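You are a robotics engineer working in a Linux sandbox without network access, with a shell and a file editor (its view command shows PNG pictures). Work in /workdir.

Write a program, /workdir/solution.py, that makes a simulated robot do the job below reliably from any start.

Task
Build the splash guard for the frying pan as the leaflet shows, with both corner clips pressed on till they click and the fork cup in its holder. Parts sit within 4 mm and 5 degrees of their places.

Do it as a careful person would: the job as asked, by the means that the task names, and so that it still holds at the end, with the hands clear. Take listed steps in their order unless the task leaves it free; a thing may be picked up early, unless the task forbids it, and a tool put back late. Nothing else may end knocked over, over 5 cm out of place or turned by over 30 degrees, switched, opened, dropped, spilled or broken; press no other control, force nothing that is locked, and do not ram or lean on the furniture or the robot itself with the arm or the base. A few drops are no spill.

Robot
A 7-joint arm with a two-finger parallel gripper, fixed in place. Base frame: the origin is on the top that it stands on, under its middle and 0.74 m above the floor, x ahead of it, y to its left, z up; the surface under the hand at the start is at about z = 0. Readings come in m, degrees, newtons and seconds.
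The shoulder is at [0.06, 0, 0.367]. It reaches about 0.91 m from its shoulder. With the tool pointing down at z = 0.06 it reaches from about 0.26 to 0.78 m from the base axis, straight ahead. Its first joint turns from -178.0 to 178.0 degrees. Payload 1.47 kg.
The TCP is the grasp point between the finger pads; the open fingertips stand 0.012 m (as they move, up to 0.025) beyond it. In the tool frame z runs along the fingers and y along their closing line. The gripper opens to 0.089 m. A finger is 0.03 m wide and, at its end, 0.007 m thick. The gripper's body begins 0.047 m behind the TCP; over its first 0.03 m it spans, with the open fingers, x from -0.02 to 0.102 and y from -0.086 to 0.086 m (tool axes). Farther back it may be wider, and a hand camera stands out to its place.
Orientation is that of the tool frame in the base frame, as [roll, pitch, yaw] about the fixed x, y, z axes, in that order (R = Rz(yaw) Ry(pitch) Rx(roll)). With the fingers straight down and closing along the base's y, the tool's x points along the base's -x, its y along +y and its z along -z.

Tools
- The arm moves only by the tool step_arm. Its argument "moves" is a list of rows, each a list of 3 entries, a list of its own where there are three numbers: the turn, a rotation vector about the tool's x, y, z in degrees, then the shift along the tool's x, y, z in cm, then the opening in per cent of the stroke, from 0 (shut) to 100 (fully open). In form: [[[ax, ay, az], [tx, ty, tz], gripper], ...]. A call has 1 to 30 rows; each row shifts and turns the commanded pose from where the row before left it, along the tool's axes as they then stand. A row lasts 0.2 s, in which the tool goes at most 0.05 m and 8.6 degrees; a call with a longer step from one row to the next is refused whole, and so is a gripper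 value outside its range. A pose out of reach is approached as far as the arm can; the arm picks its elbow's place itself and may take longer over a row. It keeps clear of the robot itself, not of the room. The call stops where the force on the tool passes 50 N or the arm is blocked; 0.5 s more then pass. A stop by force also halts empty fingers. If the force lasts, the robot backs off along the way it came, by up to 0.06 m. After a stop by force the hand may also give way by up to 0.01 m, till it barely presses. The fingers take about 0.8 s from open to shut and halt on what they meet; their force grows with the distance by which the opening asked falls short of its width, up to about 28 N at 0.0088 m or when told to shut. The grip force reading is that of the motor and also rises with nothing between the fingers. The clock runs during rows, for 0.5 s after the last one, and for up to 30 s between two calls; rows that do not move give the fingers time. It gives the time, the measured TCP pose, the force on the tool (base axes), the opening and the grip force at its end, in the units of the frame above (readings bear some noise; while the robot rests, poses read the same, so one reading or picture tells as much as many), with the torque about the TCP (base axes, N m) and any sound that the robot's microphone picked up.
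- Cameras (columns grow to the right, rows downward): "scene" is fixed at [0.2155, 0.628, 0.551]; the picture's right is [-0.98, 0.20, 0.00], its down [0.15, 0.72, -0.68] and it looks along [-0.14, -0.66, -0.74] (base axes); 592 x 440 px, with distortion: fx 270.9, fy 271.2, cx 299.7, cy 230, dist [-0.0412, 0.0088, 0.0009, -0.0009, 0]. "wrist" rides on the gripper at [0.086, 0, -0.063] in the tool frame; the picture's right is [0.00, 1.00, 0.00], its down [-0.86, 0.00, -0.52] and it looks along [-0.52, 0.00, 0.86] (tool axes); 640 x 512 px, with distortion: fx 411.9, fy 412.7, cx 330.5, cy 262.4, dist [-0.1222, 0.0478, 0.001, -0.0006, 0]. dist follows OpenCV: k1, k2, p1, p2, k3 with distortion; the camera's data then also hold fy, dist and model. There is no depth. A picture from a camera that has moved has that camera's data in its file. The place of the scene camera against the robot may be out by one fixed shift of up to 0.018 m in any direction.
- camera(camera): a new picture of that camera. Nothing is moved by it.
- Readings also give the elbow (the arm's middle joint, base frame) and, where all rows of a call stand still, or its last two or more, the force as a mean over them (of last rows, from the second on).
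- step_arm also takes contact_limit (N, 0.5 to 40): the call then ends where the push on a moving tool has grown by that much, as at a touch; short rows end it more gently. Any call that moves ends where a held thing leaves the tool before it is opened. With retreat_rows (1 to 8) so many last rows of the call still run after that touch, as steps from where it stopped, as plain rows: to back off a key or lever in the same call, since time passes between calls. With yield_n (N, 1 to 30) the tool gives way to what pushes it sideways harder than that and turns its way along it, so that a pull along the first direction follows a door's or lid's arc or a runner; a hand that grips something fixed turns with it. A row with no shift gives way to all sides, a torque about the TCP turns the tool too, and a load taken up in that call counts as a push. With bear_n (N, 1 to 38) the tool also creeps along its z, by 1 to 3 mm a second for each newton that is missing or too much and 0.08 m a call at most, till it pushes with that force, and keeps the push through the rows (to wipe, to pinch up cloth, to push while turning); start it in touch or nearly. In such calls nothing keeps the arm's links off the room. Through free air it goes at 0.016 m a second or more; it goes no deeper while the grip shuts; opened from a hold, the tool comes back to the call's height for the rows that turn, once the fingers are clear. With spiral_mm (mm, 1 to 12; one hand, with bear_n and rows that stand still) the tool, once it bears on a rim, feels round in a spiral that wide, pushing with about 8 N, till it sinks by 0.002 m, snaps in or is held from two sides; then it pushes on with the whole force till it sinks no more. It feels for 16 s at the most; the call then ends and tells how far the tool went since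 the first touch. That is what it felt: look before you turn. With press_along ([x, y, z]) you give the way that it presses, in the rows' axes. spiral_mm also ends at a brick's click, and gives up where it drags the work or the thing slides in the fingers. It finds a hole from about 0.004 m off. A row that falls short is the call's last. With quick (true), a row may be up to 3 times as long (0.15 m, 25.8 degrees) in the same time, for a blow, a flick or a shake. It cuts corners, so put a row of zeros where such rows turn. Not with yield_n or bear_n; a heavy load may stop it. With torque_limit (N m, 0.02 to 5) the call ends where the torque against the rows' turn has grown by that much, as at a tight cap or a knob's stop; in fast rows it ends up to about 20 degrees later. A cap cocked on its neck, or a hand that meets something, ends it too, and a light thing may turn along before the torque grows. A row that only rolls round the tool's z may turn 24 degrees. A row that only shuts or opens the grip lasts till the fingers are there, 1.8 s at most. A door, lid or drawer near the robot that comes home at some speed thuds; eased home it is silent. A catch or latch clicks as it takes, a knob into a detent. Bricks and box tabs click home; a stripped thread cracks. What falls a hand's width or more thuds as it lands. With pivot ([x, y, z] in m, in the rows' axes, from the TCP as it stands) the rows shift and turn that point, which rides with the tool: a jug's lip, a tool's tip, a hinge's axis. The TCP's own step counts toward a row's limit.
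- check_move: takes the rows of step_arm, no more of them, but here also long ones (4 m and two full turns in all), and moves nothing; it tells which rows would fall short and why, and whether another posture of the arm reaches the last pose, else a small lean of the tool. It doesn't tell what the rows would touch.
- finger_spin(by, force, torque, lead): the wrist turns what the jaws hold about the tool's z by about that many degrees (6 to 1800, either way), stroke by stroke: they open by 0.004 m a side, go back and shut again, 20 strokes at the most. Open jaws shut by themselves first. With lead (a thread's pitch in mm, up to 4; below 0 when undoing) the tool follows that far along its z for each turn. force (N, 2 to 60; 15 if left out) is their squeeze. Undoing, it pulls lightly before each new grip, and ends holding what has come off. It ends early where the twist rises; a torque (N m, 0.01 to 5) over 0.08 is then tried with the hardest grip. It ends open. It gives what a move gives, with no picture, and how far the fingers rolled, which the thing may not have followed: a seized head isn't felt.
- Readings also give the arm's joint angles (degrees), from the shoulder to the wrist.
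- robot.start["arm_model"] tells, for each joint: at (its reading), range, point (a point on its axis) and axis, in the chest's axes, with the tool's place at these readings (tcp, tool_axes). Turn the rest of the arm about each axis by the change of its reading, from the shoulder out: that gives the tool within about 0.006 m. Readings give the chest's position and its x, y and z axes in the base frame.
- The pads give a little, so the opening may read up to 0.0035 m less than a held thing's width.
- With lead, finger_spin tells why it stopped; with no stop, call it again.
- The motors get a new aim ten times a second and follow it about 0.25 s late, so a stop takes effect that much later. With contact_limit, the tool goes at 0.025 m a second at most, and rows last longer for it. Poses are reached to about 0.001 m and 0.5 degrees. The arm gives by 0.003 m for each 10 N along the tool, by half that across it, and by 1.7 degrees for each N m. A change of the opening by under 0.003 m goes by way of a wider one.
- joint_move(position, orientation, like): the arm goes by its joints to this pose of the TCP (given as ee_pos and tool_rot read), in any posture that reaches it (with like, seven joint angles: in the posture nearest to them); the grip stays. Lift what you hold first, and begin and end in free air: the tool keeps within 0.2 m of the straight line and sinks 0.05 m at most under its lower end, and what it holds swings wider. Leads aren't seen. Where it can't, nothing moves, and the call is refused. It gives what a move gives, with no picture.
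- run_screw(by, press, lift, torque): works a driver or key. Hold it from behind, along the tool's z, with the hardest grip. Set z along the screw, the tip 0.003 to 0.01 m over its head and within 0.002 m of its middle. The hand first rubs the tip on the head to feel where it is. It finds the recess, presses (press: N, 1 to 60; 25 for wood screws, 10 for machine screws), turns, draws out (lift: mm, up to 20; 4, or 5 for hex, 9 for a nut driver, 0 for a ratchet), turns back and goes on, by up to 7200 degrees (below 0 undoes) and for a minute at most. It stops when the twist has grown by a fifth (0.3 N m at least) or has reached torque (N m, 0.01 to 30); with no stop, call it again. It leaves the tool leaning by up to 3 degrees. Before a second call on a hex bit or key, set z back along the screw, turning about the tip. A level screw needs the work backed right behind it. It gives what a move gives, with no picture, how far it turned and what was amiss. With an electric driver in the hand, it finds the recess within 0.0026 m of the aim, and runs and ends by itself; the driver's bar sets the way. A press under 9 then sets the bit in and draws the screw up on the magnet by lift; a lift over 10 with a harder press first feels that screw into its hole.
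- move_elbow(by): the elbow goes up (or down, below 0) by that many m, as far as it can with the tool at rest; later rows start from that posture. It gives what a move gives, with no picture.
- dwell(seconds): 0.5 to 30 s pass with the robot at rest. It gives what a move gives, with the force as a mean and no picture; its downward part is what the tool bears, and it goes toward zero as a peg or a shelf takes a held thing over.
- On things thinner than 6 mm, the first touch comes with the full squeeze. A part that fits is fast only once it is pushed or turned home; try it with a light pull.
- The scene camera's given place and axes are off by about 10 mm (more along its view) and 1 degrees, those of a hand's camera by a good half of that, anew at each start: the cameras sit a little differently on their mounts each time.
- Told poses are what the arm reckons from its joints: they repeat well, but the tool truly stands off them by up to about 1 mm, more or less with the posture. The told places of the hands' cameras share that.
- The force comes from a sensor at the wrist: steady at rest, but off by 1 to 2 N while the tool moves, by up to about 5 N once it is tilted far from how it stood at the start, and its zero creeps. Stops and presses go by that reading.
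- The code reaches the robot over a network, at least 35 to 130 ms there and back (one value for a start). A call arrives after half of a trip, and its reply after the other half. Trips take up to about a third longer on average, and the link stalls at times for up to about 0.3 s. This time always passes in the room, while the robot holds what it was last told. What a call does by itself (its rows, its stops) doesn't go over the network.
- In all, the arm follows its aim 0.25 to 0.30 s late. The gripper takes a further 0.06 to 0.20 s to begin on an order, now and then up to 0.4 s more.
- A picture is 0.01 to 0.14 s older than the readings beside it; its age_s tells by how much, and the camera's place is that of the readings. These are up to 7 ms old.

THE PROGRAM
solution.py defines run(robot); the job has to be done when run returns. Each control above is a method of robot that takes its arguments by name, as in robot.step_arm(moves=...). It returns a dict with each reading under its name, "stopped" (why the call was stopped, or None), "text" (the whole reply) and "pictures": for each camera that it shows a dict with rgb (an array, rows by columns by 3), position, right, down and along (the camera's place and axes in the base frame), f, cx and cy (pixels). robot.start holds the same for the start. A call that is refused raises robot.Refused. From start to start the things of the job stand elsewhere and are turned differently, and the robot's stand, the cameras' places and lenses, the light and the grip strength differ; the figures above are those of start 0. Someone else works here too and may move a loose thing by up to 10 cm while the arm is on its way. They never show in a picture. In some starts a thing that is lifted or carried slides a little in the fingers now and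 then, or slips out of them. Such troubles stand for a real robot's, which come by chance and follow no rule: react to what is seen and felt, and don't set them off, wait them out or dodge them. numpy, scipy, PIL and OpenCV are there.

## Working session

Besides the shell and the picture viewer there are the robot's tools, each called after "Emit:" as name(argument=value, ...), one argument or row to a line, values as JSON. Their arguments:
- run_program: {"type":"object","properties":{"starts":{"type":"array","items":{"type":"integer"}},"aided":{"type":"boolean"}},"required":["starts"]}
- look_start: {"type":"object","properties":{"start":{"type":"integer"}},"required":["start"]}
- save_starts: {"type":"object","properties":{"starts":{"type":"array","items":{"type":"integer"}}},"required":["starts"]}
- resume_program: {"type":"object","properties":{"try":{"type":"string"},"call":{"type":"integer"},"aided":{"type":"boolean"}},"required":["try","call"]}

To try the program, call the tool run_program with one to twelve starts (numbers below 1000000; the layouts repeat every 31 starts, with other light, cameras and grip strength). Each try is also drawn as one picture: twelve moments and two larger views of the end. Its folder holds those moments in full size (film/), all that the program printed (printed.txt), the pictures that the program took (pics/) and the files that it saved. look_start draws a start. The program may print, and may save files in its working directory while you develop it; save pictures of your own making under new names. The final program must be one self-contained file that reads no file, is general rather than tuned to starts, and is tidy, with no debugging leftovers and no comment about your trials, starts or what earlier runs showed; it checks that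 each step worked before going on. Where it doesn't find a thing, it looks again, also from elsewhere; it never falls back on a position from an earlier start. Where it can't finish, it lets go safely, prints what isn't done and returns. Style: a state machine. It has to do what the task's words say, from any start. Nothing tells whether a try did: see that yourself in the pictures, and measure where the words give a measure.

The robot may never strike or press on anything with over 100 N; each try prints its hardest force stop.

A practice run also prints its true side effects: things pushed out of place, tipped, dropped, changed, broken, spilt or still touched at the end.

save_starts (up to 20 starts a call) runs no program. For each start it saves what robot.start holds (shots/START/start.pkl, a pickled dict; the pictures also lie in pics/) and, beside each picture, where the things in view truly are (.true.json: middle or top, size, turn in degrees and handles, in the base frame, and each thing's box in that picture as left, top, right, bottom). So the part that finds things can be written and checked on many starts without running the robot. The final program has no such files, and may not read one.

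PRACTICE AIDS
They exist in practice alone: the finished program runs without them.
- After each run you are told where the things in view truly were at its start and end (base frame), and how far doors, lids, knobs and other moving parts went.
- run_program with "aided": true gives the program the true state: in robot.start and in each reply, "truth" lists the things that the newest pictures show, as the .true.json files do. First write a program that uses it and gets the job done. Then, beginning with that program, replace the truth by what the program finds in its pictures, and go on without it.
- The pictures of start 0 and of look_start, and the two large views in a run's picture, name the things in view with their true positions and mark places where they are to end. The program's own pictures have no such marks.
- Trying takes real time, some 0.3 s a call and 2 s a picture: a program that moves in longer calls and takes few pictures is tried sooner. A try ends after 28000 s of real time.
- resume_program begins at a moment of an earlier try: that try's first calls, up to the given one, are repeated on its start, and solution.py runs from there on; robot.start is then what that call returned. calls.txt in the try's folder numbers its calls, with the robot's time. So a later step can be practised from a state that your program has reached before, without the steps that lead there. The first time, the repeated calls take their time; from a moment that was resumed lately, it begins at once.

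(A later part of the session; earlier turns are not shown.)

View /workdir/pics/o.png

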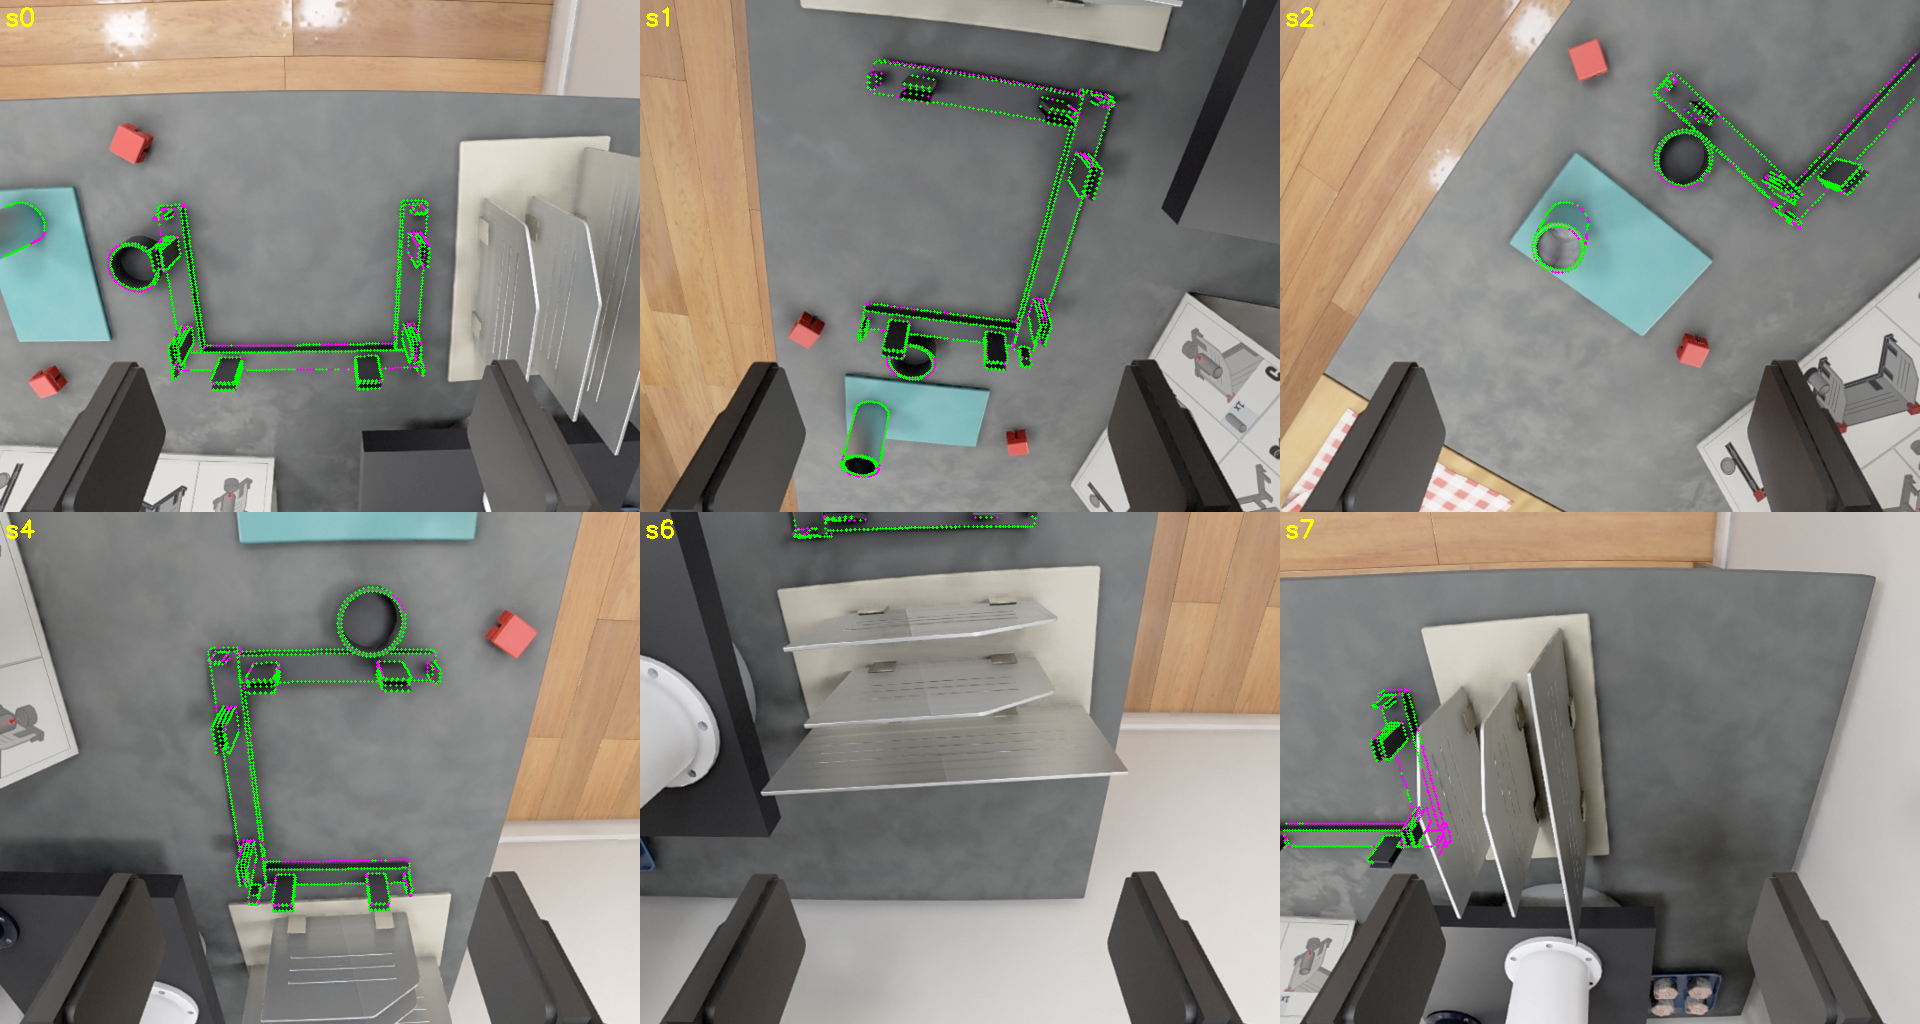

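```bash
cd /workdir && ls -la . src dev runs && cat src/a_geometry.py src/b_shapes.py
```

```text
.:
total 72
drwxr-xr-x  8 agent agent  4096 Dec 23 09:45 .
drwxr-xr-x 22 root  root   4096 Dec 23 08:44 ..
drwxr-xr-x  2 agent agent  4096 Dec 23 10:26 dev
drwxr-xr-x  2 agent agent  4096 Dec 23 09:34 pics
drwxr-xr-x 14 agent agent  4096 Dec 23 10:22 runs
drwxr-xr-x 33 agent agent  4096 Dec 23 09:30 shots
-rw-r--r--  1 agent agent  9033 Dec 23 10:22 solution.py
drwxr-xr-x  2 agent agent  4096 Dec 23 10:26 src
drwxr-xr-x  3 agent agent  4096 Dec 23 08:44 start0
-rw-r--r--  1 agent agent   572 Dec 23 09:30 tab.py
-rw-r--r--  1 agent agent 21458 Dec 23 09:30 tab.txt

dev:
total 76
drwxr-xr-x 2 agent agent 4096 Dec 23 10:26 .
drwxr-xr-x 8 agent agent 4096 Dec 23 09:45 ..
-rw-r--r-- 1 agent agent 3135 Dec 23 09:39 base.py
-rw-r--r-- 1 agent agent  529 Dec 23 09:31 e1.py
-rw-r--r-- 1 agent agent 1162 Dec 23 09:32 e2.py
-rw-r--r-- 1 agent agent 1765 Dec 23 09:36 e3.py
-rw-r--r-- 1 agent agent 1538 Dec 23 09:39 e4.py
-rw-r--r-- 1 agent agent 4069 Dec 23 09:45 e5.py
-rw-r--r-- 1 agent agent 1537 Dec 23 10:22 e6.py
-rw-r--r-- 1 agent agent 1327 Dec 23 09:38 ff.pkl
-rw-r--r-- 1 agent agent 4453 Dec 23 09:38 fitfoot.py
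-rw-r--r-- 1 agent agent 3098 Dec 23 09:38 geo.py
-rw-r--r-- 1 agent agent 1895 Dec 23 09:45 kin0.py
-rw-r--r-- 1 agent agent 1903 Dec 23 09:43 m1.py
-rw-r--r-- 1 agent agent  677 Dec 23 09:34 mont.py
-rw-r--r-- 1 agent agent 1490 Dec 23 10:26 off.py
-rw-r--r-- 1 agent agent  356 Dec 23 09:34 ortho.py
-rw-r--r-- 1 agent agent 1662 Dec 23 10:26 t1.py

runs:
total 56
drwxr-xr-x 14 agent agent 4096 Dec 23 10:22 .
drwxr-xr-x  8 agent agent 4096 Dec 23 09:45 ..
drwxr-xr-x  3 agent agent 4096 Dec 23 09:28 002_start1
drwxr-xr-x  4 agent agent 4096 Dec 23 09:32 004_start1
drwxr-xr-x  4 agent agent 4096 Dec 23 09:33 005_start1
drwxr-xr-x  4 agent agent 4096 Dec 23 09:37 006_start1
drwxr-xr-x  4 agent agent 4096 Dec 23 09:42 007_start1
drwxr-xr-x  4 agent agent 4096 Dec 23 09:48 008_start0
drwxr-xr-x  4 agent agent 4096 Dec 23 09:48 008_start2
drwxr-xr-x  4 agent agent 4096 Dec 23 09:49 008_start3
drwxr-xr-x  4 agent agent 4096 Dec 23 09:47 008_start4
drwxr-xr-x  4 agent agent 4096 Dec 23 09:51 008_start5
drwxr-xr-x  4 agent agent 4096 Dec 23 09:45 008_start6
drwxr-xr-x  4 agent agent 4096 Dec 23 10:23 009_start6

src:
total 32
drwxr-xr-x 2 agent agent  4096 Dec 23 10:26 .
drwxr-xr-x 8 agent agent  4096 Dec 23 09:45 ..
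-rw-r--r-- 1 agent agent  2466 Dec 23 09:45 a_geometry.py
-rw-r--r-- 1 agent agent  5508 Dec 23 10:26 b_shapes.py
-rw-r--r-- 1 agent agent 11625 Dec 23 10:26 c_vision.py
"""Builds the splash guard: wide panel, two wings, two corner clips, fork cup.

Things are found by fitting edge models of them to wrist-camera pictures, grasps are
chosen with a model of the arm and of what stands round it, and a state machine runs the
leaflet's steps, checking each one before the next.  Units: m, degrees, newtons.
"""
import itertools

import cv2
import numpy as np
from scipy.spatial import ConvexHull
from scipy.spatial.transform import Rotation

UP = np.array([0.0, 0.0, 1.0])


# ------------------------------------------------------------------------------ geometry

def turn(x=0.0, y=0.0, z=0.0):
    """The rotation matrix of a rotation vector in degrees."""
    return cv2.Rodrigues(np.radians([float(x), float(y), float(z)]))[0]


def turn_of(matrix):
    """The rotation vector of a rotation matrix, in degrees."""
    return Rotation.from_matrix(matrix).as_rotvec(degrees=True)


def wrap(angle, period=360.0):
    return (angle + period / 2) % period - period / 2


def length(vector):
    return np.linalg.norm(vector, axis=-1)


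def bearing(vector):
    return np.degrees(np.arctan2(vector[1], vector[0]))


def angle_between(a, b):
    return np.degrees(np.arccos(np.clip(a @ b / length(a) / length(b), -1, 1)))


class Pose:
    """A place p and axes R; a * b is b given in a's frame, a(points) carries points out of it."""

    def __init__(self, p=(0, 0, 0), R=None):
        self.p = np.array(p, float)
        self.R = np.eye(3) if R is None else R

    def __mul__(self, other):
        return Pose(self.p + self.R @ other.p, self.R @ other.R)

    def __call__(self, points):
        return np.asarray(points) @ self.R.T + self.p

    def local(self, points):
        return (np.asarray(points) - self.p) @ self.R

    def inverse(self):
        return Pose(-self.p @ self.R, self.R.T)

    def shifted(self, by):
        return Pose(self.p + by, self.R)

    def at_height(self, z):
        return Pose([self.p[0], self.p[1], z], self.R)

    @property
    def yaw(self):
        return bearing(self.R[:, 0])

    @property
    def tilt(self):
        return angle_between(self.R[:, 2], UP)


def level(x, y, z, yaw):
    return Pose([x, y, z], turn(z=yaw))


def pointing_down(heading, pitch=0.0):
    """Tool axes with the fingers down and the camera facing along heading; a positive
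    pitch lifts the camera and turns it towards the ground."""
    return turn(z=heading) @ np.diag([-1.0, 1.0, -1.0]) @ turn(y=pitch)


# -------------------------------------------------------------------------------- shapes

def box(x, y, z):
    return np.array(list(itertools.product(x, y, z)), float)


def prism(profile, half_width):
    """The corners of an (x, z) profile drawn out along y."""
    return np.array([[x, y, z] for x, z in profile for y in (-half_width, half_width)])


def circle(radius, z, count=48):
    """Points on a level circle, and its direction at each."""
    a = np.linspace(0, 2 * np.pi, count, endpoint=False)
    return (np.c_[radius * np.cos(a), radius * np.sin(a), np.full(count, z)],
            np.c_[-np.sin(a), np.cos(a), np.zeros(count)])


def drum(radius, low, high):
    return np.vstack([circle(radius, z, 24)[0] for z in (low, high)])


class Shape:
    """A thing made of convex pieces: points along its edges, and what it hides."""

    def __init__(self, pieces, spacing, smooth=(), rims=()):
        self.corners = np.vstack([*pieces, *smooth])
        self.hulls = [np.unique(ConvexHull(piece).equations.round(7), axis=0)
                      for piece in [*pieces, *smooth]]
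        edges = [edge for piece in pieces for edge in self._edges(piece, spacing)] + list(rims)
        self.points, self.directions = (np.vstack(part) for part in zip(*edges))

    @staticmethod
    def _edges(piece, spacing):
        hull = ConvexHull(piece)
        for i, k in itertools.product(range(len(hull.simplices)), range(3)):
            j = hull.neighbors[i, k]
            a, b = piece[np.delete(hull.simplices[i], k)]
            count = int(length(b - a) / spacing)
            if j > i and count > 1 and hull.equations[i, :3] @ hull.equations[j, :3] < 0.999:
                along = (np.arange(count)[:, None] + 0.5) / count
                yield a + along * (b - a), np.tile((b - a) / length(b - a), (count, 1))

    def edges(self, eye):
        return self.points, self.directions

    def hides(self, points, eye):
        hidden = np.zeros(len(points), bool)
        for hull in self.hulls:
            inside = -(points @ hull[:, :3].T + hull[:, 3] + 3e-4)
            towards = (eye - points) @ hull[:, :3].T + 1e-12
            crossing = inside / towards
            enters = np.where(towards < 0, crossing, 0).max(1)
            hidden |= np.where(towards > 0, crossing, 1).min(1) > np.maximum(enters, 0)
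        return hidden


class CupShape(Shape):
    """An open tube, whose side outline depends on where it is seen from."""

    def __init__(self):
        half = CUP_HEIGHT / 2
        rims = [circle(CUP_RADIUS, half), circle(CUP_RADIUS - 0.003, half),
                circle(CUP_RADIUS, -half)]
        super().__init__([], 0, [drum(CUP_RADIUS, -half, half)], rims)

    def edges(self, eye):
        aside = np.degrees(np.arccos(CUP_RADIUS / max(length(eye[:2]), CUP_RADIUS)))
        side = np.c_[np.full(24, CUP_RADIUS), np.zeros(24), np.linspace(-0.038, 0.038, 24)]
        sides = [side @ turn(z=bearing(eye) + sign * aside).T for sign in (-1, 1)]
        return np.vstack([self.points, *sides]), np.vstack([self.directions, np.tile(UP, (48, 1))])


# The foot's frame: origin on the table under the middle of the wide panel's slot, x along
# the arms towards the open end, y towards the cup holder.  Loose parts have theirs in the
# middle; a wing's x points to its cut corner.
PANEL_HEIGHT, WIDE_LENGTH, WING_LENGTH = 0.150, 0.290, 0.188
CLIP_WIDTH, CLIP_HEIGHT = 0.030, 0.024
CUP_RADIUS, CUP_HEIGHT = 0.024, 0.085
ARM_Y, JAW_TOP, RING_TOP = 0.135, 0.0655, 0.032
RING = np.array([0.1354, 0.1791, 0.0])
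RACK_PITCH, BOARD_TOP = 0.055, 0.008
LEAFLET_LEAN = turn(y=-36)


def foot_shape():
    jaw = [(0.0019, 0.016), (0.006, 0.016), (0.006, JAW_TOP), (0.005, JAW_TOP), (0.0019, 0.06)]
    stop = prism([(0, 0.016), (0.0054, 0.016), (0.0054, 0.0454), (0.004, 0.0454), (0, 0.0358)],
                 0.006)
    pieces = [box((-0.0134, 0.0134), (-0.1526, 0.1526), (0, 0.0157))]
    for side in (-1, 1):
        y = side * ARM_Y
        pieces += [box((0.0134, 0.1982), (y - 0.0133, y + 0.0133), (0, 0.015)),
                   stop + [0.1914, y, 0], (stop[:, [1, 0, 2]] + [0, 0.1464, 0]) * [1, side, 1]]
        for face in (-1, 1):
            pieces.append(prism(jaw, 0.0139) * [face, 1, 1] + [0, side * 0.085, 0])
            pieces += [prism(jaw, 0.0118)[:, [1, 0, 2]] * [1, face, 1] + [x, y, 0]
                       for x in (0.0401, 0.1552)]
    rims = [(points + RING, along) for points, along in
            (circle(0.0292, RING_TOP), circle(0.0262, RING_TOP))]
    return Shape(pieces, 0.004, [drum(0.0292, 0, RING_TOP) + RING], rims)


def panel_shape(span, cut=(0.0, 0.0)):
    x, z = span / 2, PANEL_HEIGHT / 2
    profile = {(-x, z), (x - cut[0], z), (x, z - cut[1]), (x, -z), (-x, -z)}
    return Shape([prism(sorted(profile), 0.0015)], 0.004)


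def clip_shape():
    w, h = CLIP_WIDTH / 2, CLIP_HEIGHT / 2
    leg = np.vstack([box((0.002, w), (0.002, w), (-0.007, 0.002)),
                     box((0.005, w), (0.005, w), (-h,))])
    legs = [leg * [x, y, 1] for x in (-1, 1) for y in (-1, 1)]
    return Shape([box((-w, w), (-w, w), (0.002, h)), *legs], 0.002)


def board_shape(x, y):
    return Shape([box((-x / 2, x / 2), (-y / 2, y / 2), (0, BOARD_TOP))], 0.005)


FOOT, CLIP, CUP = foot_shape(), clip_shape(), CupShape()
WIDE, WING = panel_shape(WIDE_LENGTH), panel_shape(WING_LENGTH, (0.060, 0.040))
RACK, MAT = board_shape(0.310, 0.170), board_shape(0.200, 0.130)
LEAFLET = Shape([box((-0.002, 0), (-0.21, 0.21), (0, 0.327)) @ LEAFLET_LEAN.T], 0.008)
```

```bash
cd /workdir && cat src/c_vision.py dev/off.py dev/t1.py
```

```text
# -------------------------------------------------------------------------------- vision

CAMERA = Pose([0.0861, 0, -0.0635], Rotation.from_matrix(
    np.array([[0, 1, 0], [-0.8563, 0, -0.5165], [-0.5165, 0, 0.8563]]).T).as_matrix())
AREA = np.array([[-0.12, -0.42], [0.66, 0.93]])     # the part of the counter that is searched
CELL = 0.003


def tip_reach(width):
    """How far the fingertips stand beyond the TCP at this opening."""
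    return 0.0247 - 0.0127 * (max(width - 0.012, 0) / 0.0767) ** 2.3


class View:
    """One wrist picture, with the camera's told pose and the correction of its mount."""

    def __init__(self, picture, told, mount, width):
        self.told, self.eye = told, told * mount
        self.focal = np.array([picture["f"], picture["fy"]])
        self.centre = np.array([picture["cx"], picture["cy"]])
        self.dist = np.array(picture["dist"], float)
        self.colour = np.log(cv2.GaussianBlur(picture["rgb"].astype(np.float32), (0, 0), 0.7) + 15)
        self.grey = self.colour.mean(2)
        self.red = self.colour[..., 0] - self.colour[..., 1]
        self.slopes = np.dstack([cv2.Sobel(layer, -1, *order) / 8
                                 for layer in (self.grey, 0.5 * self.red)
                                 for order in ((1, 0), (0, 1))])
        self.faint = max(0.012, 2.5 * float(np.median(np.abs(self.slopes[..., :2]))))
        self.open = self._clear_of_fingers(width)
        self.maps = {}

    @property
    def tool(self):
        return self.told * CAMERA.inverse()

    def _clear_of_fingers(self, width):
        mask = np.zeros(self.grey.shape, np.uint8)
        mask[4:-4, 4:-4] = 1
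        y, tip = width / 2, tip_reach(width)
        for side in (-1, 1):
            for piece in (box((-0.016, 0.018), (y - 0.001, y + 0.013), (-0.03, tip + 0.001)),
                          box((-0.016, 0.020), (y - 0.005, y + 0.030), (-0.045, tip - 0.037))):
                pixels = self.project(self.tool(piece * [1, side, 1]))
                cv2.fillConvexPoly(mask, cv2.convexHull(pixels.astype(np.int32)), 0)
        return mask

    def project(self, points):
        q = self.eye.local(points)
        xy = q[..., :2] / np.maximum(q[..., 2:], 1e-3)
        x, y = xy[..., 0], xy[..., 1]
        r2 = np.minimum(x * x + y * y, 3.0)
        k1, k2, p1, p2, k3 = self.dist
        gain = 1 + r2 * (k1 + r2 * (k2 + r2 * k3))
        bent = np.stack([x * gain + 2 * p1 * x * y + p2 * (r2 + 2 * x * x),
                         y * gain + p1 * (r2 + 2 * y * y) + 2 * p2 * x * y], -1)
        return np.clip(bent * self.focal + self.centre, -2000, 2000)

    @staticmethod
    def sample(layer, pixels):
        pixels = pixels.astype(np.float32).reshape(-1, pixels.shape[-2], 2)
        return cv2.remap(layer, pixels, None, cv2.INTER_LINEAR)

    def from_above(self, layer, z, cell):
        """A layer of the picture laid on the plane at height z, and where that is seen."""
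        x, y = (np.arange(low + CELL / 2, high, CELL) for low, high in AREA.T)
        pixels = self.project(np.stack(np.meshgrid(x, y, [z], indexing="ij"), -1)[:, :, 0])
        scale = round(CELL / cell)
        pixels = cv2.resize(pixels.astype(np.float32), None, fx=scale, fy=scale)
        return self.sample(layer, pixels), self.sample(self.open, pixels)

    def edge_map(self, z):
        """Edges on the plane at height z as complex numbers of twice their direction."""
        if z not in self.maps:
            grey, seen = self.from_above(self.grey, z, CELL / 3)
            slope = (cv2.Sobel(grey, -1, 0, 1) + 1j * cv2.Sobel(grey, -1, 1, 0)) / 8
            field = -slope ** 2 / (np.abs(slope) ** 2 + (2 * self.faint) ** 2) * seen
            layers = cv2.GaussianBlur(np.dstack([field.real, field.imag, seen]), (0, 0), 2.5)
            self.maps[z] = layers[1::3, 1::3].astype(np.float32)
        return self.maps[z]

    def outline(self, shape, pose, others=()):
        """The shape's edge points that this picture shows: in its frame, as pixels, normals."""
        eye = pose.local(self.eye.p)
        points, directions = shape.edges(eye)
        pixels = self.project(pose(points))
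        along = self.project(pose(points + 1e-3 * directions)) - pixels
        scale = self.focal[0] * 1e-3 / length(points - eye)
        keep = (self.sample(self.open, pixels)[0] > 0) & (length(along) > 0.3 * scale)
        keep[keep] = ~shape.hides(points[keep], eye)
        for other, place in others:
            keep[keep] = ~other.hides(place.local(pose(points[keep])), place.local(self.eye.p))
        normals = along[keep, ::-1] * [-1, 1] / length(along[keep])[:, None]
        return points[keep], pixels[keep], normals

    def nearest_edges(self, pixels, normals, radius):
        """For each pixel: how far along its normal a like-turned edge lies, and if any does."""
        steps = np.arange(-radius - 0.5, radius + 0.6, 0.5)
        n, t = normals[:, None], normals[:, None, ::-1] * [-1, 1]
        slopes = sum(self.sample(self.slopes, pixels[:, None] + steps[:, None] * n + k * t)
                     for k in (-1.5, 0, 1.5)).reshape(len(pixels), len(steps), 2, 2) / 3
        across, along = (np.abs((slopes * d[:, :, None]).sum(-1)).max(-1) for d in (n, t))
        before, here, after = across[:, :-2], across[:, 1:-1], across[:, 2:]
        peak = (here >= before) & (here > after) & (here > self.faint + 1.5 * along[:, 1:-1])
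        merit = peak * np.sqrt(np.minimum(here, 0.2)) * np.exp(-1.4 * (steps[1:-1] / radius) ** 2)
        best = np.arange(len(pixels)), merit.argmax(1)
        bend = np.minimum(before[best] - 2 * here[best] + after[best], -1e-9)
        shift = np.clip(0.25 * (before[best] - after[best]) / bend, -0.5, 0.5)
        return steps[1:-1][best[1]] + shift, peak[best]

    def matches(self, shape, pose, radius, others=()):
        """Edge points of the shape with the pixel and normal of the edge found for each."""
        points, pixels, normals = self.outline(shape, pose, others)
        if len(points) < 8:
            return points[:0], pixels[:0], normals[:0], 0
        offset, found = self.nearest_edges(pixels, normals, radius)
        pixels = pixels + offset[:, None] * normals
        return points[found], pixels[found], normals[found], len(points)


def support(shape, pose, views, others=(), least=25):
    """The share of the shape's visible edges that the pictures bear out."""
    found, shown = np.sum([(len(match[0]), match[3]) for match in
                           (view.matches(shape, pose, 1.5, others) for view in views)], axis=0)
    return found / max(shown, least)


def robust_step(misses, count, scale, offset, spread):
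    """One Gauss-Newton step on pixel misses, with the prior offset ~ N(0, spread)."""
    miss = misses(np.zeros(count))
    slope = np.stack([misses(0.01 * unit * spread) - miss for unit in np.eye(count)], 1) / 0.01
    step = np.zeros(count)
    for _ in range(5):
        weight = 0.15 / (1 + ((miss + slope @ step) / scale) ** 2)
        step = -np.linalg.solve(slope.T @ (slope * weight[:, None]) + np.eye(count),
                                slope.T @ (weight * miss) + offset / spread)
    return step * spread


def nudged(pose, change):
    return Pose(pose.p + change[:3], turn(*change[3:]) @ pose.R)


FLAT = np.array([0.02, 0.02, 1e-6, 1e-3, 1e-3, 10])     # how far a fit may move: m, degrees
FREE = np.array([0.02, 0.02, 0.01, 8, 8, 10])


def fit(shape, guess, views, spread, others=(), radii=(8, 5, 3, 2), axes=np.eye(3)):
    """The pose near guess at which the shape lies on the pictures' edges.  spread tells how
    far it may shift along and turn about each of the axes."""
    both = np.kron(np.eye(2), axes)
    offset = np.zeros(6)
    for radius in radii:
        found = [view.matches(shape, nudged(guess, both @ offset), radius, others)[:3]
                 for view in views]

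        def misses(step):
            pose = nudged(guess, both @ (offset + step))
            return np.concatenate([((view.project(pose(points)) - pixels) * normals).sum(1)
                                   for view, (points, pixels, normals) in zip(views, found)])

        offset = offset + robust_step(misses, 6, radius / 3, offset, np.asarray(spread))
    return nudged(guess, both @ offset)


def best_fit(shape, guesses, views, spread, others=(), **options):
    """The best-supported of the fits that begin at the guesses, with its support."""
    poses = [fit(shape, guess, views, spread, others, **options) for guess in guesses]
    return max(((pose, support(shape, pose, views, others)) for pose in poses),
               key=lambda pair: pair[1], default=(None, 0.0))


def calibrate(foot, views):
    """The camera's mount and the foot's pose that agree with pictures from several sides."""
    spread = np.array([0.02, 0.02, 1e-4, 1e-3, 1e-3, 5] + [0.005] * 3 + [0.6] * 3)
    offset = np.zeros(12)

    def apply(change):
        mount = nudged(Pose(), change[6:])
        for view in views:
            view.eye = view.told * mount
        return nudged(foot, change[:6]), mount

    for radius in (16, 14, 12, 10, 8, 6, 4, 3, 2, 2):
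        pose = apply(offset)[0]
        found = [view.matches(FOOT, pose, radius)[:3] for view in views]

        def misses(step):
            pose = apply(offset + step)[0]
            return np.concatenate([((view.project(pose(points)) - pixels) * normals).sum(1)
                                   for view, (points, pixels, normals) in zip(views, found)])

        offset += robust_step(misses, 12, radius / 3, offset, spread)
    for view in views:
        view.maps.clear()
    return apply(offset)


def level_edges(shape, heights):
    """The shape's level edges at these heights, as a template for sweep."""
    flat = np.abs(shape.directions[:, 2]) < 0.1
    chosen = [flat & (np.abs(shape.points[:, 2] - z) < 0.001) for z in heights]
    return [(z, shape.points[pick], shape.directions[pick]) for z, pick in zip(heights, chosen)]


def sweep(template, views, yaws, count, within=None):
    """The likeliest (x, y, yaw) of a template of level edges anywhere on the counter."""
    middle = np.vstack([points for _, points, _ in template]).mean(0) * [1, 1, 0]
    half = int(max(length((points - middle)[:, :2]).max() for _, points, _ in template) / CELL) + 2
    maps = [sum(view.edge_map(z) for view in views) for z, _, _ in template]
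    maps = [layers[..., :2] / (layers[..., 2:] + 0.5) for layers in maps]
    best, best_yaw = (np.zeros(maps[0].shape[:2], np.float32) for _ in range(2))
    for yaw in yaws:
        R, score = turn(z=yaw), 0
        for (_, points, directions), field in zip(template, maps):
            i, j = (np.round((points - middle) @ R.T / CELL).astype(int) + half).T[:2]
            twice = 2 * np.radians(bearing((directions @ R.T).T))
            for part, values in enumerate((np.cos(twice), np.sin(twice))):
                kernel = np.zeros((2 * half + 1,) * 2, np.float32)
                np.add.at(kernel, (i, j), values)
                score = score + cv2.filter2D(field[..., part], -1, kernel,
                                             borderType=cv2.BORDER_CONSTANT)
        best_yaw[score > best] = yaw
        best = np.maximum(best, score)
    peaks = np.argwhere((best == cv2.dilate(best, np.ones((5, 5)))) & (best > 0))
    places = []
    for i, j in peaks[np.argsort(-best[tuple(peaks.T)])]:
        place = level(*(AREA[0] + CELL * np.array([i + 0.5, j + 0.5])), 0, best_yaw[i, j])
        if within is None or within(place.p):
            places.append(place * Pose(-middle))
        if len(places) == count:
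            break
    return places
import pickle,glob,os,time,sys
for f in sorted(glob.glob('/workdir/src/[a-y]_*.py')): exec(compile(open(f).read(),f,'exec'))
np.set_printoptions(precision=2,suppress=True,linewidth=200)
def ld(run,n,mount=Pose(),skew=np.zeros(3)):
    d=pickle.load(open(f'/workdir/runs/{run}/{n}.pkl','rb')); p=d['pictures']['wrist']
    told=Pose(p['position']-skew,Rotation.from_matrix(np.array([p['right'],p['down'],p['along']]).T).as_matrix())
    v=View(p,told,mount,d['arm']['gripper_width']); v.rgb=p['rgb']; v.truth=d.get('truth',[]); v.name=n; v.arm=d['arm']; return v
def tr(views,name):
    out={}
    for v in views:
        for t in v.truth:
            if t['name']==name: out[tuple(t['centre'])]=t
    return list(out.values())
def overlay(v,items,scale=1.5,gamma=.7,others=()):
    im=cv2.resize((255*(v.rgb[:,:,::-1]/255.)**gamma).astype(np.uint8),None,fx=scale,fy=scale,interpolation=cv2.INTER_CUBIC)
    for shape,pose in items:
        if pose is None: continue
        P,px,n=v.outline(shape,pose,others)
        if len(P)==0: continue
        ok=v.nearest_edges(px,n,1.5)[1]
        for q,o in zip(np.round((px+.5)*scale-.5).astype(int),ok): cv2.circle(im,(int(q[0]),int(q[1])),1,(0,255,0) if o else (255,0,255),-1)
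    cv2.putText(im,v.name,(5,25),0,.8,(0,255,255),2)
    return im
def tile(ims,cols,out='/workdir/pics/o.png'):
    ims=list(ims)
    while len(ims)%cols: ims.append(ims[0]*0)
    cv2.imwrite(out,np.vstack([np.hstack(ims[i:i+cols]) for i in range(0,len(ims),cols)]))
exec(open('/workdir/dev/off.py').read())
for s in (0,2,3,4,5):
    run=f'008_start{s}'; V={n:ld(run,n) for n in 's0 s1 s2 s4 s5 s6 s7'.split()}
    t=time.time()
    c=sweep(level_edges(FOOT,(0.0155,RING_TOP,JAW_TOP)),[V['s0']],range(0,360,3),4)
    t1=time.time()
    fits=[best_fit(FOOT,[g],[V['s0']],[.02,.02,.005,.6,.6,10]) for g in c]
    print(s,[(f[0].p[:2]*1000,round(f[0].yaw),round(f[1],2)) for f in fits],round(t1-t,1),round(time.time()-t1,1))
    g=max(fits,key=lambda f:f[1])[0]; vs=[V[n] for n in 's0 s1 s4 s5'.split()]
    foot,mount=calibrate(level(*g.p[:2],0,g.yaw),vs); T=tr(vs,'splash guard foot')[0]
    print('   ',foot([.0925,.0277,0])*1000,round(foot.yaw+90,2),T['centre'],T['yaw'],mount.p*1000,turn_of(mount.R),[round(support(FOOT,foot,[v]),2) for v in vs],[round(support(FOOT,foot.shifted([.02,.02,0]),[v]),2) for v in vs],[round(v.faint,3) for v in vs])
    for v in V.values(): v.eye=v.told*mount
    al=list(V.values())
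    for shape,name in ((RACK,'slotted panel board'),(MAT,'teal clip board')):
        t=time.time(); c=sweep(level_edges(shape,(BOARD_TOP,)),al,range(0,180,3),3)
        fits=[best_fit(shape,[g],al,FLAT) for g in c]
        print('   ',name,[(f[0].p[:2]*1000,round(f[0].yaw),round(f[1],2)) for f in fits],[(t['centre'],t['yaw']) for t in tr(al,name)],round(time.time()-t,1))
    c=sweep([(0.089,*circle(0.0225,0))],al,[0],4)
    fits=[best_fit(CUP,[g.at_height(.046)],al,FREE) for g in c]
    print('    cup',[(f[0].p*1000,round(f[0].tilt),round(f[1],2)) for f in fits],[(t['centre']) for t in tr(al,'fork cup')])
tile([overlay(V[n],[(FOOT,foot),(CUP,fits[0][0])],scale=1) for n in 's0 s1 s2 s4 s6 s7'.split()],3)
```

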